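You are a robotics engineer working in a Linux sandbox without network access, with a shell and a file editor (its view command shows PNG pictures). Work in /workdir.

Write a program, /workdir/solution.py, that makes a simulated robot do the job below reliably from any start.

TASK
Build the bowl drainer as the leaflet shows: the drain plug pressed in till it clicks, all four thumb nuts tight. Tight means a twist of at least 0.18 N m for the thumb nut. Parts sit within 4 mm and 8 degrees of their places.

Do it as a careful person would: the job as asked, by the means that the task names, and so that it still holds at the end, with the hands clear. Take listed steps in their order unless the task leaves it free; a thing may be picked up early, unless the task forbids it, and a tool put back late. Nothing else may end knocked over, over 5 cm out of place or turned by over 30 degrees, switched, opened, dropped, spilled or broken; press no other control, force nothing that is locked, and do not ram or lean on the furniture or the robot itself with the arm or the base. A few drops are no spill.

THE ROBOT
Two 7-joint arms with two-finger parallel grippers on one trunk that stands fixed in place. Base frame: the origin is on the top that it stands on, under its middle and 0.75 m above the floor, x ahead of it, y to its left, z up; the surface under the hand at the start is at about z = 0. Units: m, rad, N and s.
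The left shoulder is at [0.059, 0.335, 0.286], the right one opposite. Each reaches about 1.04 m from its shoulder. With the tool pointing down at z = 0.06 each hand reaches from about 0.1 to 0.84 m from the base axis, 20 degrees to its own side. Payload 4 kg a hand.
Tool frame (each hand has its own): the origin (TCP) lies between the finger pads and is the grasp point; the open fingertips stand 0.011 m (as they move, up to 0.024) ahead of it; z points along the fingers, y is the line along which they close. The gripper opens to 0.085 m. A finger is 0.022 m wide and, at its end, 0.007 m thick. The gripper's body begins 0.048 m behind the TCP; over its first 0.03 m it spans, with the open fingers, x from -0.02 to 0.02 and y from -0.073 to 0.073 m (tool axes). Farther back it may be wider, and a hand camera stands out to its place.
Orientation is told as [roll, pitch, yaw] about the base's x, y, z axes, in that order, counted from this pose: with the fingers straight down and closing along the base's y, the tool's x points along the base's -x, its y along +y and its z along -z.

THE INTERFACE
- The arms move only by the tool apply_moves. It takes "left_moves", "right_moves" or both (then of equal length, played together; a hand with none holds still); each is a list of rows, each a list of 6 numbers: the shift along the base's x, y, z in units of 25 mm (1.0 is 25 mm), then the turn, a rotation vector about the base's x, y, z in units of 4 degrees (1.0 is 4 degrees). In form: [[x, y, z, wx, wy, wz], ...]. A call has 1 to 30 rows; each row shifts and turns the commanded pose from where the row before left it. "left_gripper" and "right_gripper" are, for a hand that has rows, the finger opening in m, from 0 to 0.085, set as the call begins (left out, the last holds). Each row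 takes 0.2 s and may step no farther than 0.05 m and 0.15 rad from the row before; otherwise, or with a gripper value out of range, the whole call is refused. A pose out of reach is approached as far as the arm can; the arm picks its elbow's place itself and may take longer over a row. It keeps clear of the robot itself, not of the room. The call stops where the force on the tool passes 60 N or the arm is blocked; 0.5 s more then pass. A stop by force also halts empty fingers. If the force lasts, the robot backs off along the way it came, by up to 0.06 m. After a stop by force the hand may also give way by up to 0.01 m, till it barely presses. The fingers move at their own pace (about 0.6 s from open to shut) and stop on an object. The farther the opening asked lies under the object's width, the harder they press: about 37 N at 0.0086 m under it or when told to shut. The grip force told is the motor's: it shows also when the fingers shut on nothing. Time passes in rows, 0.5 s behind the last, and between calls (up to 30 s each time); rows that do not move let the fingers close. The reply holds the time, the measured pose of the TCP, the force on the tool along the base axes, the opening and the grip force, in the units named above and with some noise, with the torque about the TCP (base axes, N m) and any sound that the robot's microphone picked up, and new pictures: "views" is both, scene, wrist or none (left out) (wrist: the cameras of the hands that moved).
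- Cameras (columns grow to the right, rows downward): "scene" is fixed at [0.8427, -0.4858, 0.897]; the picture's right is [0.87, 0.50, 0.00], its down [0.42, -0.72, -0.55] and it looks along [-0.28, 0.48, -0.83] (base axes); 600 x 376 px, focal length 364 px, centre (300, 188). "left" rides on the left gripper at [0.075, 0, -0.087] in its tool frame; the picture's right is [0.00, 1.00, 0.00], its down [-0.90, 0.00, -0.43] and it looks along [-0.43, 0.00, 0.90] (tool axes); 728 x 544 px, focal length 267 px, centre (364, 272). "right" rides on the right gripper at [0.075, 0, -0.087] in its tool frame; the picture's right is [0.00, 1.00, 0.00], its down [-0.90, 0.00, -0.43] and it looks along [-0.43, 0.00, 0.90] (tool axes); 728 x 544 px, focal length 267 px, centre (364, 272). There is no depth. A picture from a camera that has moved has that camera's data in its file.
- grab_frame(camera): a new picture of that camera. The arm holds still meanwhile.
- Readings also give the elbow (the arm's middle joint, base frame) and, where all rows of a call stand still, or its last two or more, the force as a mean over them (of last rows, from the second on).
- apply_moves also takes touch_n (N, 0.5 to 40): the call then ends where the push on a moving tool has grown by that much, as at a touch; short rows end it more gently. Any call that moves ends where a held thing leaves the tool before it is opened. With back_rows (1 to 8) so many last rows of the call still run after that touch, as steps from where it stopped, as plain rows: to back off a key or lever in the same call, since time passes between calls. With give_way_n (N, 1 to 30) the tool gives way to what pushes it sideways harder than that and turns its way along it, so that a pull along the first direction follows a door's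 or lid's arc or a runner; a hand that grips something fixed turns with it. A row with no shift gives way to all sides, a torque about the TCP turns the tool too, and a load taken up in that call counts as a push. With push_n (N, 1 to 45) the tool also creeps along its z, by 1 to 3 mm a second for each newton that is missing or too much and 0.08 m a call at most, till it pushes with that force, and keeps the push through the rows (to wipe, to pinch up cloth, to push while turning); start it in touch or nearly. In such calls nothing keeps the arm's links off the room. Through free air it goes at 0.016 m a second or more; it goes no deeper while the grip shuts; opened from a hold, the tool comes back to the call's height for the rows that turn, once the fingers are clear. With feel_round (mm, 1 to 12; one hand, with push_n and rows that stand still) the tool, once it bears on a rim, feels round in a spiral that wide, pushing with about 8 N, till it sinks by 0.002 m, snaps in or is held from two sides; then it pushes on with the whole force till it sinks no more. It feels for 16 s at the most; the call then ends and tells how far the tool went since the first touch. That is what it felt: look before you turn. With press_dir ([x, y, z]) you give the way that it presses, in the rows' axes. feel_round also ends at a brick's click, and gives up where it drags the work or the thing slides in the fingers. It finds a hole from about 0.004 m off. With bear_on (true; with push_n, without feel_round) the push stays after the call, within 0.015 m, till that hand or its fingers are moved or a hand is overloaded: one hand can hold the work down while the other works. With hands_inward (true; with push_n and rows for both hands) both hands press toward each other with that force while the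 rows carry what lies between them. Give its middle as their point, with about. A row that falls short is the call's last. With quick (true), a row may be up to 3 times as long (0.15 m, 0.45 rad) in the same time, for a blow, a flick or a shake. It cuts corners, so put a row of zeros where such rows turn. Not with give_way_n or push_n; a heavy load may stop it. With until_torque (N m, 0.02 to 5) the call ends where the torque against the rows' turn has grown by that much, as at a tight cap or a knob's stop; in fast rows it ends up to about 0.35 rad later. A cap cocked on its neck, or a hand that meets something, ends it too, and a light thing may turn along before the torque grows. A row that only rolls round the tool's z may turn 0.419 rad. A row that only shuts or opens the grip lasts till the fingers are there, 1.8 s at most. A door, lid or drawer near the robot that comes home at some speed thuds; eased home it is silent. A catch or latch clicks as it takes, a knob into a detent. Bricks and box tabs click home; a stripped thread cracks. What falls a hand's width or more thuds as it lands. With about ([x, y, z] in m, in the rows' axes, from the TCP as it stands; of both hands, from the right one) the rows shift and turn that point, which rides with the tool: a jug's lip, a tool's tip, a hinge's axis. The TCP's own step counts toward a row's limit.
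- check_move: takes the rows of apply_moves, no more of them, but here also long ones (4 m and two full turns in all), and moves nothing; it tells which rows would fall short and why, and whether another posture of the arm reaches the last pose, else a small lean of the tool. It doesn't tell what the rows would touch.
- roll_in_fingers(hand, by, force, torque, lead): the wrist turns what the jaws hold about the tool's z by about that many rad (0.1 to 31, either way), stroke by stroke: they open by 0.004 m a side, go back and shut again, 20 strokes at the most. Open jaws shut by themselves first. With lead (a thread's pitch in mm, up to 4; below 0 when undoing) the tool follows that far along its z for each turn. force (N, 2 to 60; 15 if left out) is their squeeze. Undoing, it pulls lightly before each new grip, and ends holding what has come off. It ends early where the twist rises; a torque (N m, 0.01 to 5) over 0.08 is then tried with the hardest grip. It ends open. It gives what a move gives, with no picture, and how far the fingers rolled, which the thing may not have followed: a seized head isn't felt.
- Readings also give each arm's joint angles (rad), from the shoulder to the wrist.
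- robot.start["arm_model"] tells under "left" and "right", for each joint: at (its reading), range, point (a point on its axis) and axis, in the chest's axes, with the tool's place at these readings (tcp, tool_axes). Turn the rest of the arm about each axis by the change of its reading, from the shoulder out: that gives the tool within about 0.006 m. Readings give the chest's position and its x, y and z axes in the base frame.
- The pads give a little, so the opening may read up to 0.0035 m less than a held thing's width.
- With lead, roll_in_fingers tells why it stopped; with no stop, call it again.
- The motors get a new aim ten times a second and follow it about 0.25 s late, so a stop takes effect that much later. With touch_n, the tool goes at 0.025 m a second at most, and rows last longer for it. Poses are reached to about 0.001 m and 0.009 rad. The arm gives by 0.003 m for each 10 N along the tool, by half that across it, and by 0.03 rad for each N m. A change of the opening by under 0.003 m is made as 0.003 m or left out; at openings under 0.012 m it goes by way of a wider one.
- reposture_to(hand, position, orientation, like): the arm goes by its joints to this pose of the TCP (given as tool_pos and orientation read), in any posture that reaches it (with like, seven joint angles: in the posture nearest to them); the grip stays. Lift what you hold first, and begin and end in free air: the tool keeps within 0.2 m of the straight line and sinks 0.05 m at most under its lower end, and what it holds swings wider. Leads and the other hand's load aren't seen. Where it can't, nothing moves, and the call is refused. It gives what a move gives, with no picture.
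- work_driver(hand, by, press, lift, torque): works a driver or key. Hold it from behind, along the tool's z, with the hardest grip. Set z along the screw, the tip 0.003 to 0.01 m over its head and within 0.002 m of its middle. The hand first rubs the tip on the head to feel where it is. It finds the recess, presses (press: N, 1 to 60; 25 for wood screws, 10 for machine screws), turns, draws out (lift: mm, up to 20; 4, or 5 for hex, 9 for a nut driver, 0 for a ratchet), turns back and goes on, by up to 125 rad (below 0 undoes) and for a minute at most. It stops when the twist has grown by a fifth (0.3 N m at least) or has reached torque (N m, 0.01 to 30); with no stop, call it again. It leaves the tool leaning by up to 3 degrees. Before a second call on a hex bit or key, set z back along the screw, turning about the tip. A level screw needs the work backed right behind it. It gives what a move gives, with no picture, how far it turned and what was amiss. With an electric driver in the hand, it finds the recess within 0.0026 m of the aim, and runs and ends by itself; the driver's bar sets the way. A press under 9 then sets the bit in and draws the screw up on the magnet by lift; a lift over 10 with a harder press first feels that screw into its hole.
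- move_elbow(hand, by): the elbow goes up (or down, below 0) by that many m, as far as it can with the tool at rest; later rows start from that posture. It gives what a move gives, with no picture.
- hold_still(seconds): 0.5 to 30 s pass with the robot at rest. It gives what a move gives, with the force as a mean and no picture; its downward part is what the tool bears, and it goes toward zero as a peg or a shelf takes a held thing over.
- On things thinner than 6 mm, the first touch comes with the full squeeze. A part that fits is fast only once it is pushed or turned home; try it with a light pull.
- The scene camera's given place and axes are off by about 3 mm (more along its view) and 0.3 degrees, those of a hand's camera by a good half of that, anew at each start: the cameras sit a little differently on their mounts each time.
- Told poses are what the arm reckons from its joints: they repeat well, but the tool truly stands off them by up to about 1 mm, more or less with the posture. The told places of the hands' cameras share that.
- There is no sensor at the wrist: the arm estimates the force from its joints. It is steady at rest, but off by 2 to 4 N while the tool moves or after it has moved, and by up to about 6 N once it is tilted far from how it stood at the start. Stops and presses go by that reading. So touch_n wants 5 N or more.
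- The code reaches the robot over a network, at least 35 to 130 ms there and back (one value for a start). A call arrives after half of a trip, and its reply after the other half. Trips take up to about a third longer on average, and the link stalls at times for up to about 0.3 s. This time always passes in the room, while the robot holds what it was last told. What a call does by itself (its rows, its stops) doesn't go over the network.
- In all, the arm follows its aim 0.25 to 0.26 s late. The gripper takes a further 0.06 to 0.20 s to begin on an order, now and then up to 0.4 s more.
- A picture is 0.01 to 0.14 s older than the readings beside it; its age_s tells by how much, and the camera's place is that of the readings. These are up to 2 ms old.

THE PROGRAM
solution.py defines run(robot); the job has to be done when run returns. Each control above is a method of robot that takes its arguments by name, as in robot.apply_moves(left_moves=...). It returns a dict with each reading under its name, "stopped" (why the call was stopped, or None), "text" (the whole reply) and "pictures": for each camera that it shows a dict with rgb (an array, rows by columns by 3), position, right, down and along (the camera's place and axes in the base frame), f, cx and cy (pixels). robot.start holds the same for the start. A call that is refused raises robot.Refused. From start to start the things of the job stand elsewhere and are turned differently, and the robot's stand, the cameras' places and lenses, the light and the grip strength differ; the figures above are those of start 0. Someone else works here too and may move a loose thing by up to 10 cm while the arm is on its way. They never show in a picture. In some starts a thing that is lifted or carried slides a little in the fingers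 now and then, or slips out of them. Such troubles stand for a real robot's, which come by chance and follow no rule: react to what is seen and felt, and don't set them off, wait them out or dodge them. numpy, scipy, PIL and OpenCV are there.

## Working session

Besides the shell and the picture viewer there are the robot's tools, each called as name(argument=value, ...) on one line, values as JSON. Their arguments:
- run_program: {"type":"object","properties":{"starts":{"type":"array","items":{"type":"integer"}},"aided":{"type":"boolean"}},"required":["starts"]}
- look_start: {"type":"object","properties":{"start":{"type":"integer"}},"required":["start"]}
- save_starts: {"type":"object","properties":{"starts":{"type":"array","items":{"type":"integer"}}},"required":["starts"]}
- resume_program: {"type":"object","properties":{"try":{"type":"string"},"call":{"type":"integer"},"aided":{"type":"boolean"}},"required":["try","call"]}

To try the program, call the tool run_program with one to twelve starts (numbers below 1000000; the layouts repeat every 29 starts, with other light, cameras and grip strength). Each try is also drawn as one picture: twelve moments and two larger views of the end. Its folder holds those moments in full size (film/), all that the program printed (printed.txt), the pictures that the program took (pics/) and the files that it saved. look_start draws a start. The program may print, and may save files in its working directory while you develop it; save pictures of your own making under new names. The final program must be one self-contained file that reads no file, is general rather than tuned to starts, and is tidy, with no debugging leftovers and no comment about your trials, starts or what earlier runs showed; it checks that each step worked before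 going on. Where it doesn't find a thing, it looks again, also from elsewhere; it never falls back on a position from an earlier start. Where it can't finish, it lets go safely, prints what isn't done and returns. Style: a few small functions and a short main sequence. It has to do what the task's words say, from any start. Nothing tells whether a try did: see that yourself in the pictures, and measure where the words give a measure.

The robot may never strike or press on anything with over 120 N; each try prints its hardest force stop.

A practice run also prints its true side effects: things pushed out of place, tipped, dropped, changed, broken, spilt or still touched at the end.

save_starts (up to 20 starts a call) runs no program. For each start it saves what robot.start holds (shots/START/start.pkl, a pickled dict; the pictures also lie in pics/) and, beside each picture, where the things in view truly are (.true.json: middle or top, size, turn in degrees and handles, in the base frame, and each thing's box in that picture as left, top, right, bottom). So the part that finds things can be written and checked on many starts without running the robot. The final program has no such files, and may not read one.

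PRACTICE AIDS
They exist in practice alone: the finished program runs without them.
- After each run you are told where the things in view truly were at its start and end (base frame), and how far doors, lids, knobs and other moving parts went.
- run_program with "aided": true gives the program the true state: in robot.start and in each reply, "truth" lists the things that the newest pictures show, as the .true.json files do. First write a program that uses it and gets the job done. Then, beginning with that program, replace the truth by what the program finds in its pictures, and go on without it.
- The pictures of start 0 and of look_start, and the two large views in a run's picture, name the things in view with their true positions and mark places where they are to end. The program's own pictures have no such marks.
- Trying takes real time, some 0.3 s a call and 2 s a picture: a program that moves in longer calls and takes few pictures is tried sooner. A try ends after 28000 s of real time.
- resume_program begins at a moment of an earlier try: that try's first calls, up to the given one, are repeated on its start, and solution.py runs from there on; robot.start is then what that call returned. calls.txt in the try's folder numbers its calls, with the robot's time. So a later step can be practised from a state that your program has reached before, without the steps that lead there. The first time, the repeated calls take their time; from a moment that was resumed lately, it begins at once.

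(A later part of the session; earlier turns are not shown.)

```bash
cd /workdir && ls && wc -l src/*.py z_dev.py && cat v/t19a.txt | tail -40 && cat build.sh runall.sh sum.sh clean.sh && ps aux | grep python | head
```

```text
all.py
build.sh
cal.py
clean.sh
dev.py
dims.pkl
dims.py
dims0.pkl
e1.py
e2.py
e3.py
e4.py
e5.py
e6.py
e7.py
ed.py
leaflets.pkl
lib.py
loads.pkl
mock.py
mont.py
pics
runall.sh
runs
shots
solution.py
src
src_006
src_008
start0
sum.sh
t1.py
t10.py
t11.py
t12.py
t13.py
t14.py
t15.py
t16.py
t17.py
t18.py
t19.py
t2.py
t3.py
t4.py
t5.py
t6.py
t7.py
t8.py
t9.py
v
z_dev.py
   79 src/a_geom.py
  123 src/b_shape.py
  110 src/c_parts.py
  203 src/d_view.py
   84 src/e_find.py
  110 src/f_kinds.py
  186 src/g_arm.py
  262 src/h_world.py
   69 src/i_plan.py
  349 src/j_work.py
   88 z_dev.py
 1663 total
find thumb nut [(0.74, [557, 54, 15], 0), (0.67, [388, 273, 15], 0), (0.78, [326, 237, 14], 0), (0.67, [388, 273, 15], 0), (0.66, [388, 273, 15], 0), (0.67, [388, 273, 15], 0), (0.44, [655, 37, 12], 60), (0.42, [657, 41, 11], 159), (0.75, [655, 39, 11], 35)]
008_start14 [0.387, 0.187, 0.017] missing ['drain plug']
  soft (0.1, 1)
    []
    [(0.47, [389, 187, 16], 0)]
  soft (1.1, 2.2)
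    [(0.35, [754, -462, 21], 93)]
    [(0.48, [389, 187, 16], 0), (0.35, [449, 219, 20], 88), (0.48, [389, 187, 16], 0), (0.34, [449, 219, 20], 88), (0.31, [387, 121, 20], 94), (0.31, [392, 126, 16], 0)]
  soft (1.1, 3)
    [(0.31, [807, -154, 20], 94), (0.33, [535, -28, 36], 94), (0.34, [597, -87, 21], 58), (0.34, [625, -111, 20], 94), (0.33, [609, -97, 24], 0)]
    [(0.52, [389, 187, 16], 0), (0.33, [405, 202, 20], 94), (0.52, [389, 187, 16], 0), (0.35, [387, 121, 20], 94), (0.35, [392, 126, 16], 0), (0.35, [454, 213, 20], 86)]
  soft (1.6, 3.5)
    [(0.3, [537, -30, 35], 94), (0.3, [597, -87, 20], 59), (0.35, [754, -462, 21], 94)]
    [(0.45, [390, 187, 16], 0), (0.32, [459, 208, 20], 93), (0.46, [390, 187, 16], 0)]
find thumb nut [(0.77, [494, 208, 14], 0), (0.84, [653, 439, 14], 0), (0.7, [491, 456, 12], 90), (0.81, [548, 344, 14], 0), (0.7, [491, 456, 12], 90), (0.7, [491, 456, 12], 90), (0.7, [491, 456, 12], 90)]
007_start6 [0.709, 0.157, 0.014] missing ['drain plug']
  soft (0.1, 1)
    [(0.59, [709, 157, 14], 94), (0.33, [496, -387, 19], 97), (0.35, [493, -296, 20], 94), (0.59, [709, 157, 14], 94)]
    [(0.58, [714, 157, 14], 94), (0.6, [714, 157, 14], 94), (0.51, [709, 156, 14], 93), (0.58, [714, 157, 14], 94), (0.62, [714, 157, 14], 94)]
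  soft (1.1, 2.2)
    [(0.56, [709, 157, 14], 94), (0.55, [712, 156, 11], 0)]
    [(0.57, [714, 157, 14], 94), (0.55, [714, 157, 14], 94), (0.6, [714, 157, 14], 94), (0.52, [714, 157, 14], 94)]
  soft (1.1, 3)
    [(0.58, [709, 157, 14], 94), (0.32, [494, -345, 19], 90), (0.35, [410, -296, 16], 92), (0.33, [488, -325, 28], 71), (0.57, [709, 157, 14], 94)]
    [(0.58, [714, 157, 14], 94), (0.58, [714, 157, 14], 94), (0.6, [715, 157, 14], 94), (0.52, [708, 156, 14], 93)]
  soft (1.6, 3.5)
    [(0.55, [717, 157, 13], 93), (0.37, [493, -338, 14], 83), (0.34, [490, -325, 25], 70), (0.31, [495, -387, 20], 94), (0.55, [717, 157, 13], 93)]
    [(0.53, [714, 157, 14], 94), (0.55, [714, 157, 14], 94), (0.52, [714, 157, 14], 94), (0.57, [714, 157, 14], 94), (0.31, [694, 156, 20], 94)]
cd /workdir; cat src/[a-z]_*.py z_dev.py $1 > solution.py; python3 -c "import solution"
# usage: runall.sh tag starts...
tag=$1; shift
printf '%s\n' "$@" | xargs -P ${J:-2} -I{} sh -c "python3 mock.py {} > v/${tag}{}.txt 2>&1"
grep -hE "plan|Once more|Stopped|HIT|RESULT|END|short|Error|Trace|found.*None|\*\*" "$@" | cut -c1-250
sed -E "s/(left|right) joints allow a turn about the tool's z of: \[[^]]*\]( \| )?//; s/; the commanded pose now lies on the row's line, as far along as the tool got//g; s/\| stopped in row.*//; s/the force on the tool changed by as much as was asked/TOUCH/; s/stopped in row [0-9]+ \((left|right) hand\): the force on the tool changed by as much as was asked//; s/hardest press of base, trunk or arm so far/HARD/; s/_moves//; s/'//g; s/, views: wrist/ V/; s/(left|right)_gripper/g/; s/stops so far/st/; s/apply //" "$@" | grep -vE '^#[0-9]+ t[0-9.]+ \[[^]]*\] \{(left|right): [0-9]+(, g: [0-9.]+)?( V)?\} *(HARD: [0-9]+ N \| st: [0-9]+)? *$' | awk '/^   load/{if(l){l=0;next} l=1} {print}'
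agent     6208  0.0  0.0   4320  2660 ?        S    20:04   0:00 grep python
```

```bash
cd /workdir && cat src/a_*.py src/b_*.py src/c_*.py
```

```text
"""Builds the bowl drainer of the leaflet with two arms and their hand cameras."""
import collections
import contextlib
import copy
import functools
import itertools

import cv2
import numpy as np
from scipy.spatial import ConvexHull
from scipy.spatial.transform import Rotation

MM = 1e-3
UP = np.array([0.0, 0.0, 1.0])


# ---------------------------------------------------------------- poses

def rot(vector):
    return cv2.Rodrigues(np.asarray(vector, float))[0]


def rotvec(matrix):
    return Rotation.from_matrix(matrix[:3, :3]).as_rotvec()


def pose(position=(0, 0, 0), rotation=None):
    frame = np.eye(4)
    frame[:3, 3] = position
    if rotation is not None:
        frame[:3, :3] = rotation
    return frame


def flat(x=0.0, y=0.0, z=0.0, yaw=0.0):
    return pose((x, y, z), rot(UP * yaw))


def inverse(frame):
    return pose(-frame[:3, :3].T @ frame[:3, 3], frame[:3, :3].T)


def carry(frame, points):
    return np.asarray(points, float) @ frame[:3, :3].T + frame[:3, 3]


def shifted(frame, shift):
    return pose(frame[:3, 3] + shift, frame[:3, :3])


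def at_height(frame, height):
    return shifted(frame, UP * (height - frame[2, 3]))


def turned(frame, vector, about):
    """The frame, turned by a rotation vector about a point."""
    rotation = rot(vector)
    return pose(about + rotation @ (frame[:3, 3] - about), rotation @ frame[:3, :3])


def unit(vector):
    return vector / (np.linalg.norm(vector, axis=-1, keepdims=True) + 1e-12)


def angle(first, second):
    return np.arccos(np.clip(unit(first) @ unit(second), -1, 1))


def heading(frame):
    return np.arctan2(frame[1, 0], frame[0, 0])


def apart(first, second):
    return np.linalg.norm(first[:3, 3] - second[:3, 3])


def twist(first, second):
    return np.linalg.norm(rotvec(first[:3, :3] @ second[:3, :3].T))


# ---------------------------------------------------------------- shapes (drawn in mm)

LIGHT, TEAL, DARK, HOLE, STEEL = range(5)


def rect(size_x, size_y, z, x=0.0, y=0.0):
    return [(x + a * size_x / 2, y + b * size_y / 2, z) for a, b in ((-1, -1), (1, -1), (1, 1), (-1, 1))]


def ring(diameter, z, x=0.0, y=0.0, sides=16):
    turns = np.arange(sides) * 2 * np.pi / sides
    return [(x + diameter / 2 * np.cos(a), y + diameter / 2 * np.sin(a), z) for a in turns]


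def block(size_x, size_y, low, high, x=0.0, y=0.0):
    return rect(size_x, size_y, low, x, y) + rect(size_x, size_y, high, x, y)


class Shape:
    """Convex solids, with the edges that a camera can see on them."""

    def __init__(self):
        self.solids, self.edges = [], []

    def solid(self, corners, colour, edges=True):
        corners = np.array(corners, float) * MM
        hull = ConvexHull(corners)
        _, first = np.unique(hull.equations.round(5) + 0.0, axis=0, return_index=True)
        self.solids.append((hull.equations[first], corners[hull.vertices], colour))
        for face, others in enumerate(hull.neighbors if edges else []):
            for k, other in enumerate(others):
                normals = hull.equations[[face, other], :3]
                if other > face and normals[0] @ normals[1] < 0.9999:
                    self.edges.append((*corners[np.delete(hull.simplices[face], k)], *normals, colour))
        return self

    def outline(self, corners, normal, colour):
        """A closed line on a face, counter-clockwise seen from outside."""
        corners, normal = np.array(corners, float) * MM, np.array(normal, float)
        for start, end in zip(corners, np.roll(corners, -1, 0)):
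            self.edges.append((start, end, normal, normal, colour))
        return self

    def prism(self, corners, height, colour):
        """The edges of an upright prism whose counter-clockwise outline need not be convex."""
        corners = np.array(corners, float) * MM
        ends, rise = np.roll(corners, -1, 0), UP * height * MM
        sides = unit(np.cross(ends - corners, UP))
        for start, end, side, before in zip(corners, ends, sides, np.roll(sides, 1, 0)):
            self.edges += [(start, end, side, -UP, colour), (start + rise, end + rise, side, UP, colour),
                           (start, start + rise, side, before, colour)]
        return self

    def bore(self, diameter, low, high, x=0.0, y=0.0):
        self.outline(ring(diameter, high, x, y, 12), UP, HOLE)
        return self.outline(ring(diameter, low, x, y, 12)[::-1], -UP, HOLE)

    def wire(self, path, diameter, across, colour):
        """A round wire along a path that lies square to the direction across."""
        path, across = np.array(path, float), np.array(across, float)
        for start, end in zip(path, path[1:]):
            other = np.cross(unit(end - start), across)
            spokes = [across * np.cos(a) + other * np.sin(a) for a in np.arange(12) * np.pi / 6]
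            self.solid([p + s * diameter / 2 for p in (start, end) for s in spokes[::2]], colour, False)
            for k, spoke in enumerate(spokes):
                normals = unit(spoke + spokes[k - 1]), unit(spoke + spokes[(k + 1) % 12])
                ends = [(p + spoke * diameter * 0.505) * MM for p in (start, end)]
                self.edges.append((*ends, *normals, colour))
        return self

    def done(self, spacing=2.5):
        """Spreads points along the edges."""
        starts, ends, left, right, colour = (np.array(column) for column in zip(*self.edges))
        lengths = np.linalg.norm(ends - starts, axis=1) / MM
        counts = np.ceil(lengths / spacing - 0.01).astype(int)
        edge = np.repeat(np.arange(len(counts)), counts)
        share = np.concatenate([(np.arange(n) + 0.5) / n for n in counts])
        self.points = starts[edge] + share[:, None] * (ends - starts)[edge]
        self.along, self.colour = unit(ends - starts)[edge], colour[edge]
        self.left, self.right = left[edge], right[edge]
        self.worth = (np.minimum(1, np.sqrt(20 / lengths)) * lengths / counts / spacing)[edge]
        self.sharp = (self.left * self.right).sum(1)
        self.sharp = (self.sharp < 0.8) | (self.sharp > 0.9999)
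        self.corners = np.vstack([corners for _, corners, _ in self.solids])
        self.low, self.high = self.corners.min(0), self.corners.max(0)
        self.middle, self.walls = (self.low + self.high) / 2, self.solids
        cells = np.vstack([self.corners, self.points])
        cells = cells[np.unique(np.round(cells / (1.5 * spacing * MM)), axis=0, return_index=True)[1]]
        self.probes = np.vstack([cells] + [(corners[::3] + corners.mean(0)) / 2 for _, corners, _ in self.solids])
        self.radius = np.linalg.norm(self.corners - self.middle, axis=1).max()
        self.planes = np.vstack([planes for planes, _, _ in self.solids]).astype(np.float32)
        self.firsts = np.cumsum([0] + [len(planes) for planes, _, _ in self.solids[:-1]])
        return self

    def crossings(self, points, rays, margin=-0.1 * MM):
        """How far along each ray it enters and leaves each solid (all in the shape's frame)."""
        height = self.planes[:, :3] @ points.T.astype(np.float32) + self.planes[:, 3:] - margin
        rate = self.planes[:, :3] @ rays.T.astype(np.float32) + 1e-9
        crossing = -height / rate
        return (np.maximum.reduceat(np.where(rate < 0, crossing, 0), self.firsts),
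                np.minimum.reduceat(np.where(rate > 0, crossing, 1), self.firsts))

    def hides(self, points, eye):
        """Which of the points lie behind a solid, seen from the eye (both in the shape's frame)."""
        rays, offsets = unit(eye - points), self.middle - points
        near = np.linalg.norm(offsets - (offsets * rays).sum(1, keepdims=True) * rays, axis=1) < self.radius
        hidden = np.zeros(len(points), bool)
        if near.any():
            enter, leave = self.crossings(points[near], rays[near])
            hidden[near] = (leave > np.maximum(enter, 0)).any(0)
        return hidden

    def top_under(self, points, place, margin=0.0):
        """The height of the placed shape's top at these points of the bench; 0 beside it."""
        enter, leave = self.crossings(carry(inverse(place), points * [1, 1, 0] + UP / 2), -place[2:3, :3], margin)
        return np.where(leave > enter, 0.5 - enter, 0).max(0)

    def clearance(self, points):
        """About how far each point (in the shape's frame) lies outside the solids."""
        height = self.planes[:, :3] @ points.T.astype(np.float32) + self.planes[:, 3:]
        return np.maximum.reduceat(height, self.firsts).min(0)


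def finger_tip(gap):
    """How far the fingertips stand ahead of the tool's origin."""
    return np.sqrt(0.0575 ** 2 - (gap / 2 - 0.0055) ** 2) - 0.033


@functools.lru_cache(maxsize=None)
def gripper(gap):
    """The hand at an opening of so many mm, in the tool's frame."""
    shape, half, tip = Shape(), gap / 2, finger_tip(gap * MM) / MM
    for side in (-1, 1):
        def plate(width, *outline):
            shape.solid([(x, side * (half + y), tip - z) for x in (-width / 2, width / 2) for y, z in outline], DARK)
        plate(22, (0, 0), (7, 0), (7, 38), (0, 38))
        plate(15, (7, 10), (12, 11), (14, 45), (7, 45))
        plate(27, (3, 40), (13, 38), (31, 51), (31, 62), (3, 52))
        plate(39, (2, 42), (13, 42), (20 - half, 77 + tip), (7 - half, 77 + tip))
        plate(27, (20, 52), (31, 52), (58 - 0.7 * half, 88 + tip), (44 - 0.7 * half, 88 + tip))
    shape.solid(block(30, 36, -70, -48), DARK).solid(ring(76, -62, sides=8) + ring(94, -95, sides=8), DARK)
    return shape.done(5)


def wrist():
    """The wrist and its camera, in the tool's frame."""
    return Shape().solid(ring(100, -95, sides=8) + ring(122, -130, sides=8) + ring(122, -350, sides=8), DARK).solid(
        block(66, 46, -125, -76, 62), DARK).done(8)


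def finger_marks():
    """The bright strips and the dark holes on the open fingers, which show how the camera sits."""
    shape = Shape().solid(block(1, 1, -200, -199), DARK, False)
    for side in (-1, 1):
        strip = [(11, side * y, z) for y, z in ((44.11, -26.06), (44.11, 8.62), (49.56, 8.62), (49.56, -26.06))]
        shape.outline(strip[::side], (1, 0, 0), HOLE)
        for y, z in ((29.56, -57.66), (23.96, -64.22)):
            shape.outline([(19.5, side * y + a, z + b) for a, b, _ in ring(2.23, 0, sides=12)], (1, 0, 0), HOLE)
    return shape.done(1.5)


SOCKETS = [(x, y) for x in (70, -140) for y in (64, -64)]
RIBS = [(-87, 0), (-35, 0), (17, 0)]
POCKET, DRAIN = (123, 35), (123, -45)


def tray():
    shape = Shape().solid(block(319, 169, 0, 6), LIGHT, False)
    for side in (-1, 1):
        shape.solid(block(320, 4, 0, 15.6, 0, side * 83), LIGHT).solid(block(4, 162, 0, 15.6, side * 158), LIGHT)
        shape.solid(block(59, 3.2, 6, 18, POCKET[0], POCKET[1] + side * 27.9), LIGHT)
        shape.solid(block(3.2, 52.6, 6, 18, POCKET[0] + side * 27.9, POCKET[1]), LIGHT)
    for spot in SOCKETS:
        shape.solid(block(24, 24, 6, 30, *spot), LIGHT).outline(rect(13.2, 13.2, 30, *spot), UP, HOLE)
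    for spot in RIBS:
        shape.solid(rect(6, 28, 6, *spot) + rect(4.5, 27, 15, *spot), LIGHT)
    shape.solid(ring(30, 6, *DRAIN) + ring(30, 18, *DRAIN), LIGHT).outline(ring(20, 18, *DRAIN), UP, HOLE)
    shape.done().walls = shape.solids[1:]  # things may lie on its floor
    return shape


def hoop():
    half = [(0, 30, 14.6)] + [(0, 14.6 + 15.4 * np.cos(a), 50.9 + 15.4 * np.sin(a)) for a in np.arange(4) * np.pi / 6]
    path = half + [(0, -y, z) for _, y, z in half[::-1]]
    return Shape().solid(block(13.8, 71.8, 0, 14.6), TEAL).wire(path, 3.6, (1, 0, 0), LIGHT).done()


def plug():
    return Shape().solid(ring(29, 8) + ring(27.4, 20.8), DARK).solid(ring(17, 0) + ring(18.8, 8), DARK).done()


def holder():
    return Shape().solid(block(51.6, 51.6, 0, 69.5), TEAL).outline(rect(45.8, 45.8, 69.5), UP, LIGHT).done()


def divider():
    shape, plate = Shape(), rect(52.8, 3, 0) + block(60.8, 3, 8, 65.5) + rect(24.3, 3, 83.7)
    for yaw in (-np.pi / 4, np.pi / 4):
        shape.solid(carry(flat(yaw=yaw), plate), LIGHT)
    return shape.done()


def leg():
    shape = Shape().solid(block(13.2, 13.2, 8.5, 119.8), LIGHT).solid(block(13, 13, 0, 8.5), LIGHT)
    return shape.wire([(0, 0, 119.8), (0, 0, 149)], 4.9, (1, 0, 0), STEEL).solid(ring(3, 149) + ring(3, 154), STEEL, False).done()


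def shelf():
    shape = Shape()
    for y in (-64, 64):
        shape.solid(block(224.6, 15.2, 0, 11.3, 0, y), LIGHT).bore(7, 0, 11.3, 105, y).bore(7, 0, 11.3, -105, y)
    for x in np.arange(-4, 5) * 22:
        shape.wire([(x, -56.4, 7), (x, 56.4, 7)], 2.9, (1, 0, 0), LIGHT)
    return shape.done(3)


def rail():
    return Shape().solid(block(14.5, 145, 0, 12.9), LIGHT).bore(7.4, 0, 12.9, 0, 64).bore(7.4, 0, 12.9, 0, -64).done()


def nut():
    star = [point for k in range(8) for point in carry(flat(yaw=k * np.pi / 4), [
        (12.6, -0.85, 3.8), (12.6, 0.85, 3.8), (10.55, 4.37, 3.8)])]
    shape = Shape().solid(ring(22.8, 3.8) + ring(22.8, 16), TEAL, False).prism(star, 12.2, TEAL)
    shape.solid(ring(14, 0) + ring(14, 3.8), TEAL).bore(6.4, 0, 16).done(2)
    shape.worth[shape.colour == HOLE] *= 3  # where the hole shows tells best how the nut lies
    return shape


def mat():
    return Shape().solid(block(880, 320, 0, 6), DARK).done(6)
```

```bash
cd /workdir && cat src/d_*.py src/e_*.py src/f_*.py
```

```text
# ---------------------------------------------------------------- seeing

CAMERA = pose((0.0751, 0, -0.0873), np.array([[0, -0.90251, -0.43067], [1, 0, 0], [0, -0.43067, 0.90251]]))
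SOFT = [1.1, 2.2]
SWELL = 0.5  # px by which blur and glare may make an outline look wider or narrower


def told_place(picture):
    axes = np.column_stack([picture["right"], picture["down"], picture["along"]])
    return pose(picture["position"], Rotation.from_matrix(axes).as_matrix())


def tealness(colours):
    return np.clip((colours[..., 1] - colours[..., 0]) / (colours[..., 1] + 8) * 4 - 0.8, 0, 1)


class View:
    """One picture, with the camera's place and the parts of it that the own hand leaves free."""

    def __init__(self, picture, frame, tool=None, gap=None):
        self.frame, self.back, self.tool = frame, inverse(frame), tool
        self.focal, self.centre = picture["f"], np.array([picture["cx"], picture["cy"]]) - 0.5
        self.image = cv2.GaussianBlur(np.asarray(picture["rgb"], np.float32), (0, 0), 0.6)
        self.size, self.gain = np.array(self.image.shape[1::-1]), 1.0
        self.free = np.zeros(self.image.shape[:2], np.uint8)
        self.free[2:-2, 2:-2] = 1
        if tool is not None:
            self.free = self.without([(gripper(round(gap / MM)), tool)], 2)

    def softened(self):
        """The same view, smoother and more sensitive, so that faint edges stand out of the grain."""
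        view = copy.copy(self)
        view.image, view.gain = cv2.GaussianBlur(self.image, (0, 0), SOFT[0]), SOFT[1]
        return view

    def suited_to(self, shape):
        return self.softened if (shape.colour == DARK).all() else self

    def project(self, points):
        local = carry(self.back, points)
        depth = np.maximum(local[..., 2], 0.005)
        return local[..., :2] / depth[..., None] * self.focal + self.centre, depth

    def without(self, bodies, margin):
        """The free part of the picture, less what these placed shapes cover."""
        free = self.free.copy()
        for shape, place in bodies:
            for _, corners, _ in shape.walls:
                outline = cv2.convexHull(self.project(carry(place, corners))[0].round().astype(np.int32))
                cv2.fillConvexPoly(free, outline, 0)
                cv2.polylines(free, [outline], True, 0, 2 * margin)
        return free

    def shows(self, shape, place):
        """The share of a shape that lies in the free part of the picture."""
        return self.pick(self.free, self.project(carry(place, shape.points[::7]))[0]).mean()

    def pick(self, table, pixels):
        """The table's entries at these pixels; those outside the picture get its border's."""
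        spots = np.clip(pixels + 0.5, 0, self.size - 1).astype(np.int32)
        return table[spots[..., 1], spots[..., 0]]

    def sample(self, pixels):
        return cv2.remap(self.image, pixels.astype(np.float32), None, cv2.INTER_LINEAR, borderMode=cv2.BORDER_REPLICATE)

    def edges(self, shape, place, others=(), most=400):
        """The edge points of a shape that this picture would show."""
        eye = self.frame[:3, 3]
        own_eye = carry(inverse(place), eye)
        rays = unit(own_eye - shape.points)
        left, right = (shape.left * rays).sum(1), (shape.right * rays).sum(1)
        rim = left * right < 0
        shown = np.flatnonzero(rim | shape.sharp & (np.minimum(left, right) > 0.12))
        pixels, _ = self.project(carry(place, shape.points[shown]))
        shown = shown[self.pick(self.free, pixels) > 0]
        shown = shown[np.unique(np.linspace(0, len(shown) - 1, min(len(shown), int(1.5 * most))).astype(int))]
        shown = shown[~shape.hides(shape.points[shown], own_eye)]
        for other, where in in_the_way(others, carry(place, shape.middle), shape.radius, eye):
            back = inverse(where)
            shown = shown[~other.hides(carry(back @ place, shape.points[shown]), carry(back, eye))]
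        return Edges(self.suited_to(shape), shape, place, shown, rim[shown])


def in_the_way(bodies, middle, radius, eye):
    """Those placed shapes that may stand between a ball and the eye."""
    for shape, place in bodies:
        offset, ray = carry(place, shape.middle) - middle, eye - middle
        if np.linalg.norm(offset - np.clip(offset @ ray / (ray @ ray), 0, 1) * ray) < radius + shape.radius:
            yield shape, place


class Edges:
    """Edge points in one picture, with the way out of the shape across each."""

    def __init__(self, view, shape, place, shown, rim):
        points, along, colour = shape.points[shown], shape.along[shown], shape.colour[shown]
        outward = np.where((colour == HOLE)[:, None], np.cross(along, shape.left[shown]),
                           shape.left[shown] + shape.right[shown])
        self.view, self.colour, self.rim = view, colour, rim
        self.points = carry(place, points)
        self.pixels, self.depth = view.project(self.points)
        step = view.project(carry(place, points + along * MM))[0] - self.pixels
        out = view.project(carry(place, points + outward * 0.1 * MM))[0] - self.pixels
        self.tangent = unit(step)
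        self.normal = self.tangent[:, ::-1] * [1, -1]
        self.normal *= np.where((self.normal * out).sum(1, keepdims=True) < 0, -1, 1)
        self.weight = np.clip(np.linalg.norm(step, axis=1) * self.depth / (view.focal * MM), 0, 1)
        self.weight *= np.where(rim | (colour == HOLE), 1.0, 0.5) * shape.worth[shown]

    def slopes(self, about):
        """How far each point moves across its edge (px) with a shift, and a turn about a point."""
        frame = self.view.frame
        lean = (self.normal * (self.pixels - self.view.centre)).sum(1, keepdims=True)
        shift = (self.view.focal * self.normal @ frame[:3, :2].T - lean * frame[:3, 2]) / self.depth[:, None]
        return np.hstack([shift, np.cross(self.points - about, shift)])

    def contrast(self, reach):
        """The picture's contrast across each edge, at whole pixels from -reach to reach."""
        line = self.pixels[:, None] + np.arange(-reach - 1, reach + 2)[:, None] * self.normal[:, None]
        colours = sum(self.view.sample(line + side * self.tangent[:, None]) for side in (-1.2, 0, 1.2)) / 3
        fall = colours[:, :-2] - colours[:, 2:]
        strength = np.sqrt((fall ** 2).mean(2))
        wrong = np.where((self.colour == HOLE)[:, None], fall.sum(2) > 0,
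                         (self.rim & (self.colour == TEAL))[:, None] & (fall[..., 1] - fall[..., 0] < 0.5))
        level = (2.0 + 0.035 * colours[:, 1:-1].mean(2)) / self.view.gain
        return np.where(wrong, 0.15, 1) * strength / level * self.view.pick(self.view.free, line[:, 1:-1])

    def painted(self):
        """Whether the picture has the shape's colour just inside each point of its outline."""
        inner, outer = self.view.sample(self.pixels[:, None] + np.array([[-2.0], [2.5]]) * self.normal[:, None]).swapaxes(0, 1)
        ratio, teal = (inner.mean(1) + 4) / (outer.mean(1) + 4), tealness(inner) > 0.2
        return ~self.rim | np.select([self.colour == TEAL, self.colour == LIGHT, self.colour == DARK],
                                     [teal, (ratio > 0.5) & ~teal, (ratio < 1.2) & ~teal], True)

    def match(self, reach):
        """The offset (px) of the picture's edge that best goes with each point, and the trust in it."""
        span = int(np.ceil(2 * reach)) + 1
        contrast = self.contrast(span)
        before, here, after = contrast[:, :-2], contrast[:, 1:-1], contrast[:, 2:]
        offsets = np.arange(1 - span, span) + 0.5 * (after - before) / np.maximum(2 * here - before - after, 1e-6)
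        trust = np.where((here >= before) & (here > after), here ** 2 / (here ** 2 + 1.5 ** 2), 0)
        trust *= np.exp(-0.5 * (offsets / reach) ** 2)
        best = np.arange(len(trust)), trust.argmax(1)
        return np.where(trust[best] > 0, offsets[best], 0), trust[best]


def nudged(place, change, about):
    return shifted(turned(place, change[3:], about), change[:3])


def spread(shift, turn, frame=None):
    """A matrix whose columns are the likely errors of a pose: mm and degrees, in a frame's axes."""
    sizes = np.diag(np.r_[np.broadcast_to(shift, 3) * MM, np.radians(np.broadcast_to(turn, 3))])
    return sizes if frame is None else np.kron(np.eye(2), frame[:3, :3]) @ sizes


def best_change(sets, about, errors, rng):
    """Searches the changes of a pose, in units of its likely errors, for the best lie on the pictures' edges."""
    slopes = np.vstack([edges.slopes(about) for edges in sets]) @ errors
    weight = np.concatenate([edges.weight for edges in sets]).astype(np.float32)
    reach = int(np.clip(3 * np.median(np.linalg.norm(slopes, axis=1)), 4, 40))
    contrast = np.vstack([edges.contrast(reach) for edges in sets])
    worth = (contrast ** 2 / (contrast ** 2 + 2.5 ** 2)).astype(np.float32)
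    worth = np.pad(worth, ((0, 0), (1, 1)), constant_values=worth.mean())
    rows = np.arange(len(worth)) * worth.shape[1]
    tries = rng.normal(size=(1200, 6))
    for size in (0.4, 0.2, 0.1, 0.05, 0):
        table = cv2.GaussianBlur(worth, (0, 1), max(0.3, size * reach / 6), borderType=cv2.BORDER_REPLICATE).ravel()
        spots = np.clip((tries @ slopes.T).astype(np.float32) + (reach + 1.5), 0, 2 * reach + 2).astype(np.int32)
        score = table[spots + rows] @ weight / weight.sum() - 0.002 * (tries ** 2).sum(1)
        best = tries[np.argsort(-score)[:20]]
        tries = np.vstack([best, np.repeat(best, 20, 0) + size * rng.normal(size=(400, 6))])
    return best[0]


def quality_of(fitted):
    return fitted[1]


def fit(shape, guess, views, errors, others=(), search=True, about=None):
    """The pose near a guess in which a shape's edges lie on those of the pictures, and how well they do."""
    place, total, rng, quality = guess, np.zeros(6), np.random.default_rng(0), 0.0
    about = carry(guess, shape.middle) if about is None else about
    for reach in [0, 0][:2 * search] + [2.0, 1.5, 1.2, 1.0]:
        most = (500 if reach else 250) // len(views) + 30
        sets = [edges for edges in (view.edges(shape, place, others, most) for view in views) if len(edges.rim)]
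        if sum(len(edges.rim) for edges in sets) < 12:
            return place, 0.0
        if reach:
            slopes = np.vstack([np.c_[edges.slopes(about) @ errors, SWELL * edges.rim] for edges in sets])
            weight = np.concatenate([edges.weight for edges in sets])
            offsets, trust = np.hstack([edges.match(reach) for edges in sets])
            quality = trust * np.concatenate([edges.painted() for edges in sets]) @ weight / weight.sum()
            weighted = slopes.T * trust * weight * min(1.0, 100 / weight.sum()) * 2
            total += np.linalg.solve(weighted @ slopes + np.eye(7), weighted @ offsets - np.r_[total, 0])[:6]
        else:
            size = 0.35 if total.any() else 1.0
            total += size * best_change(sets, about, errors * size, rng)
        place = nudged(guess, errors @ total, about)
    return place, quality


# ---------------------------------------------------------------- finding things

class Evidence:
    """What several pictures show at each height over a patch of the table, laid out as maps."""

    def __init__(self, views, known, frame, size, cell=2 * MM):
        self.views = [(view, view.without(known, 1)) for view in views]
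        self.frame, self.cell, self.levels = frame, cell, {}
        self.counts = np.round(np.array(size) / cell).astype(int)
        self.corner = -np.array(size) / 2

    def level(self, height):
        """Maps at a height (mm): edges facing eight ways, then teal, bright and dark."""
        if height not in self.levels:
            maps, weights = np.zeros((11, *self.counts[::-1]), np.float32), 0.15
            grid = np.array([[self.cell, 0, self.corner[0]], [0, self.cell, self.corner[1]], [0, 0, height * MM], [0, 0, 1]])
            for view, unknown in self.views:
                lens = np.array([[view.focal, 0, view.centre[0]], [0, view.focal, view.centre[1]], [0, 0, 1]])
                warp = lens @ (view.back @ self.frame)[:3] @ grid
                depth = warp[2] @ np.stack(np.broadcast_arrays(*np.ogrid[:self.counts[1], :self.counts[0]][::-1], 1), 1)
                image, free = (cv2.warpPerspective(source, warp, tuple(self.counts), flags=cv2.WARP_INVERSE_MAP | cv2.INTER_LINEAR)
                               for source in (view.image, unknown))
                weight = (free * (depth > 0.03) / (0.5 + (depth / 0.4) ** 2)).astype(np.float32)
                maps += weight * self.features(image, view.gain)
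                weights = weights + weight
            self.levels[height] = (maps / weights * 255).astype(np.uint8)
        return self.levels[height]

    @staticmethod
    def features(image, gain):
        grey = image @ np.float32([0.45, 0.35, 0.2])
        dx, dy = (cv2.Sobel(grey, cv2.CV_32F, *way) / (4 * (2 + 0.035 * grey)) for way in ((1, 0), (0, 1)))
        power = dx * dx + dy * dy + 1e-6
        strength = 1 / (power + (2.0 / gain) ** 2) / power ** 2
        maps = []
        for way in np.arange(8) * np.pi / 8:
            across = (np.float32(np.cos(way)) * dx + np.float32(np.sin(way)) * dy) ** 2
            maps.append(across * across * across * strength)
        ratio = (grey + 3) / (cv2.blur(grey, (25, 25)) + 3)
        return np.array(maps + [tealness(image), np.clip(ratio * 2 - 1.2, 0, 1), np.clip(2.2 - ratio * 2.2, 0, 1)])

    def candidates(self, shape, rest, turn, count, allowed=None):
        """The likeliest poses of a shape that lies as in rest, turned about the vertical by up to turn."""
        points, ways, tops, colours = template(shape, rest)
        step = min(np.radians(15), 2.2 * self.cell / np.linalg.norm(points[:, :2], axis=1).max())
        margin = int(np.abs(points[:, :2]).max() * 1.5 / self.cell) + 2
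        heights = (np.round(np.r_[points[:, 2], tops[:, 2]] / (4 * MM)) * 4 + 2).astype(int)
        padded = {h: np.pad(self.level(h), ((0, 0), (margin, margin), (margin, margin))) for h in set(heights)}
        best, best_yaw = np.zeros(self.counts[::-1], np.uint16), np.zeros(self.counts[::-1], np.float32)
        for yaw in np.linspace(0, turn, int(np.ceil(turn / step)), endpoint=False):
            cells = np.round(carry(flat(yaw=yaw), np.vstack([points, tops]))[:, :2] / self.cell).astype(int) + margin
            layers = np.r_[np.round((ways + yaw) / (np.pi / 8)).astype(int) % 8, 8 + colours]
            score = np.zeros_like(best)
            for (x, y), height, layer in zip(cells, heights, layers):
                score += padded[height][layer, y:y + best.shape[0], x:x + best.shape[1]]
            best_yaw[score > best] = yaw
            best = np.maximum(best, score)
        if allowed:
            rows, columns = np.indices(best.shape)
            best *= allowed(carry(self.frame, np.dstack([self.corner + np.dstack([columns, rows]) * self.cell, 0 * rows])))
        rows, columns = np.nonzero(best == cv2.dilate(best, np.ones((9, 9), np.uint8)))
        order = np.argsort(-best[rows, columns].astype(int))[:count]
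        return [(best[y, x] / 255 / len(heights),
                 self.frame @ flat(*(self.corner + np.array([x, y]) * self.cell), 0, best_yaw[y, x]) @ rest)
                for y, x in zip(rows[order], columns[order])]


def template(shape, rest, count=48):
    """A shape from above: edge points with the ways they face, and points on its top with their colours."""
    eye = carry(inverse(rest), UP * 10)
    left, right = (shape.left @ rest[2, :3]), (shape.right @ rest[2, :3])
    along = shape.along @ rest[:3, :3].T
    good = (np.maximum(left, right) > 0.1) & ((np.minimum(left, right) < 0.1) | shape.sharp) & (np.abs(along[:, 2]) < 0.8)
    good &= ~shape.hides(shape.points, eye) & (shape.colour != STEEL)
    shares = np.cumsum(shape.worth * good)
    chosen = np.searchsorted(shares, (np.arange(count) + 0.5) / count * shares[-1])
    points = carry(rest, shape.points[chosen])
    inside = shape.points[chosen] - 2.5 * MM * np.where((left < right)[chosen, None], shape.left[chosen], shape.right[chosen])
    painted = np.flatnonzero((shape.colour[chosen] == shape.solids[0][2]) & (shape.clearance(inside) < 0.5 * MM))[::2]
    tops = carry(rest, inside[painted])
    colours = np.full(len(tops), {TEAL: 0, LIGHT: 1, DARK: 2}[shape.solids[0][2]])
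    return points, np.arctan2(along[chosen, 1], along[chosen, 0]) + np.pi / 2, tops, colours



# ---------------------------------------------------------------- the kinds of parts

X, Y = np.eye(3)[:2]
MAT = 6 * MM
Hold = collections.namedtuple("Hold", "tool width opening cost")


def holds(centre, closing, width, opening, leans, depths, cost=0.0):
    """Tool poses on an upright part (mm): leaning about the closing line, the tips so far past a point."""
    for lean, depth, side in itertools.product(sorted({*leans, *(-np.array(leans))}), depths, (1, -1)):
        ahead = rot(closing * np.radians(lean)) @ unit(closing * closing[2] - UP)
        origin = np.array(centre) * MM + ahead * (depth * MM - finger_tip(width * MM))
        tool = pose(origin, np.column_stack([np.cross(side * closing, ahead), side * closing, ahead]))
        foot_hidden = max(0.0, 0.3 - angle((tool @ CAMERA)[:3, 3], UP)) * 10
        yield Hold(tool, width * MM, opening * MM, cost + foot_hidden + abs(abs(lean) - leans[0]) / 20 + (depths[0] - depth) / 4)


class Kind:
    """A kind of part: its shape, how often that repeats round its axis, how it can lie and how it can be held.

    entry is how deep it goes into its seat, halfway how it is laid down where one move cannot set it upright.
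    """

    def __init__(self, name, shape, repeats, leans, entry=0, fitting=(), righting=(), halfway=90, roll=0.0):
        self.name, self.shape, self.repeats, self.entry = name, shape, repeats, entry * MM
        self.twins = [flat(yaw=2 * np.pi * k / repeats) for k in range(repeats)]
        self.holds = self.distinct(itertools.chain(*fitting))
        self.all_holds = self.holds + self.distinct(itertools.chain(*righting))
        *self.rests, self.halfway = (self.lying(lean, roll) for lean in (*leans, halfway))

    def lying(self, lean, roll):
        """The pose on the mat, over the origin, in which the part's axis leans by so many degrees."""
        turn = pose(rotation=rot(Y * np.radians(lean)) @ rot(UP * roll))
        x, y, _ = carry(turn, self.shape.middle)
        return shifted(turn, (-x, -y, MAT - carry(turn, self.shape.corners)[:, 2].min()))

    def distinct(self, ways):
        kept = []
        for hold in ways:
            if all(hold.opening != other.opening or np.abs(self.twins @ hold.tool - other.tool).max((1, 2)).min() > 1e-6 for other in kept):
                kept.append(hold)
        return kept

    def levelled(self, place):
        """The nearest pose in which the part lies on level ground."""
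        rest = min(self.rests, key=lambda rest: abs(rest[2, 2] - place[2, 2]))
        now = max((place[:3, :3] @ (rest @ twin)[2, :3] for twin in self.twins), key=lambda up: up[2])
        return turned(place, unit(np.cross(now, UP)) * angle(now, UP), carry(place, self.shape.middle))

    def lookalikes(self, place):
        """Other ways of lying on the same spot that look much like this one."""
        if self in (LEG, HOLDER):
            return [place @ pose(UP * self.shape.solids[0][1][:, 2].max(), np.diag([1.0, -1.0, -1.0]))]
        x, y, _ = carry(place, self.shape.middle)
        if self is RAIL:
            return [flat(x, y, 0, np.arctan2(-place[0, 1], place[1, 1])) @ rest for rest in self.rests]
        ways = [(0, 0), (0, np.pi / 8), (-1, 0)] + [(-2, yaw) for yaw in np.arange(8) * np.pi / 4]
        return [flat(x, y, 0, yaw) @ self.rests[k] for k, yaw in ways] if self in (PLUG, NUT) else []

    def oddness(self, place):
        """How much better a fit has to be where the part is tipped, or lies on its side or on its head."""
        tipped, on_head = 0.03 * (twist(place, self.levelled(place)) > 0.04), {HOLDER: 0.13, NUT: 0.03}.get(self, 0.08)
        return tipped + (0.0 if self is LEG or place[2, 2] > 0.5 else 0.02 if place[2, 2] > -0.5 else on_head)


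FLATS, PLATE, FACES = rot(UP * np.pi / 8) @ Y, unit(Y - X), rot(Y * 1.57) @ X
TRAY = Kind("drip tray", tray(), 1, [0])
HOOP = Kind("wire hoop", hoop(), 2, [0, 94], 9,
            [holds((0, 0, 7.5), X, 13.9, 30, (0, 10, 20), (5, 3, 1)), holds((0, 0, 7.5), X, 13.9, 22, (0, 10), (5, 3), 1)],
            [holds((0, 0, 8), Y, 71.8, 85, (45, 30, 60), (1, -2, -4)), holds((0, 0, 7.3), FACES, 14.6, 28, (0, 25), (3, 0))], 94)
PLUG = Kind("drain plug", plug(), 8, [0, 93.6, 180], 8,
            [holds((0, 0, 15), Y, 28.6, 42, (0, 15, 30, 45, 60), (4, 2, -1))],
            [holds((0, 0, 15), Y, 28.6, 42, (90,), (4, 2)), holds((0, 0, 6.5), Y, 28.6, 42, (135,), (7.5, 5)),
             holds((0, 0, 10.4), FACES, 20.8, 34, (0, 22.5), (4,), 1)], 93.6)
HOLDER = Kind("spoon holder", holder(), 4, [0, 90, 180], 12,
              [holds((0, 0, 58), Y, 51.6, 70, (0, 15, 30, 45, 60), (10,))],
              [holds((0, 0, 35), Y, 51.6, 70, (45, 90, 135), (10,))])
DIVIDER = Kind("cross divider", divider(), 4, [0, 90], 67,
               [holds((12, 12, 75), PLATE, 3, 16, (0, 15), (5, 3))],
               [holds((13.5, 13.5, 55), PLATE, 3, 16, (45, 30, 60), (7, 4))])
LEG = Kind("rack leg", leg(), 4, [90], 24,
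           [holds((0, 0, height), Y, 13, opening, (45, 35, 55), (-1, -3), cost)
            for height, opening, cost in ((85, 30, 0), (100, 30, 0.5), (85, 20, 1.5), (105, 20, 2))],
           [holds((0, 0, height), Y, 13, 22, (90, 65, 115), (3, 0)) for height in (20, 60, 100)]
           + [holds((0, 0, 75), rot(UP * cant) @ Y, 15, 25, (90, 65, 115), (0, -2), 2) for cant in (-0.25, 0.25)])
SHELF = Kind("wire shelf", shelf(), 2, [0], 34,
             [holds((x, y, 7), X, 47, 62, (0, 10, 20), (5, 3.5, 2), (x + abs(y)) / 15) for x in (0, 22) for y in (0, -20, 20)])
RAIL = Kind("side rail", rail(), 2, [0, 90], 23,
            [holds((0, y, 6.5), X, 14.5, opening, (0, 15, 30), (4, 2, 0, -2), cost)
             for y, opening, cost in ((0, 30, 0), (25, 30, 1.7), (0, 22, 1.5), (25, 22, 3))],
            [holds((0, y, 6.5), rot(Y * cant) @ X, 16.5, 25, (0, 20), (3, 1, -1, -2), 1 + 5 * cant) for y in (0, -30, 30) for cant in (0.2, 0.36)]
            + [holds((0, y, 6.45), FACES, 12.9, 24, (0, 20), (-2.5,), abs(y) / 20) for y in (0, -30, 30)], 38)
RAIL.halfway = shifted(RAIL.halfway, UP * 5 * MM)  # let go on its edge with one finger on the mat, it tips onto its face
NUT = Kind("thumb nut", nut(), 8, [0, 40, 90, 180], 9,
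           [holds(np.cross(line, UP) * aside + UP * 10, line, 25.2, opening, (0,), (4.5, 3, 1.5), cost)
            for line, aside, opening, cost in ((FLATS, 0, 40, 0), (FLATS, 5, 33, 2), (Y, 5, 33, 2.5))],
           [holds((0, 0, 10), FLATS, 25.2, opening, (25, 45, 65, 90), (4, 1.5, -1), cost) for opening, cost in ((40, 0), (33, 1.5))]
           + [holds((0, 0, 4.5), FLATS, 25.2, 36, (135,), (4, 2.5)), holds((0, 0, 8), FACES, 16, 28, (0,), (4,), 1)], 90, np.pi / 8)
KIT = {TRAY: 1, SHELF: 1, HOLDER: 1, HOOP: 3, LEG: 4, RAIL: 2, NUT: 4, DIVIDER: 1, PLUG: 1}


def seats(spots, height):
    return [flat(x * MM, y * MM, height * MM) for x, y in spots]


LEAFLET_STEPS = [(HOOP, seats(RIBS, 6)), (PLUG, seats([DRAIN], 10)), (HOLDER, seats([POCKET], 6)),
                 (DIVIDER, seats([POCKET], 9)), (LEG, seats(SOCKETS, 6)), (SHELF, seats([(-35, 0)], 127.2)),
                 (RAIL, seats([(70, 0), (-140, 0)], 138.4)), (NUT, seats(SOCKETS, 151.3))]
```

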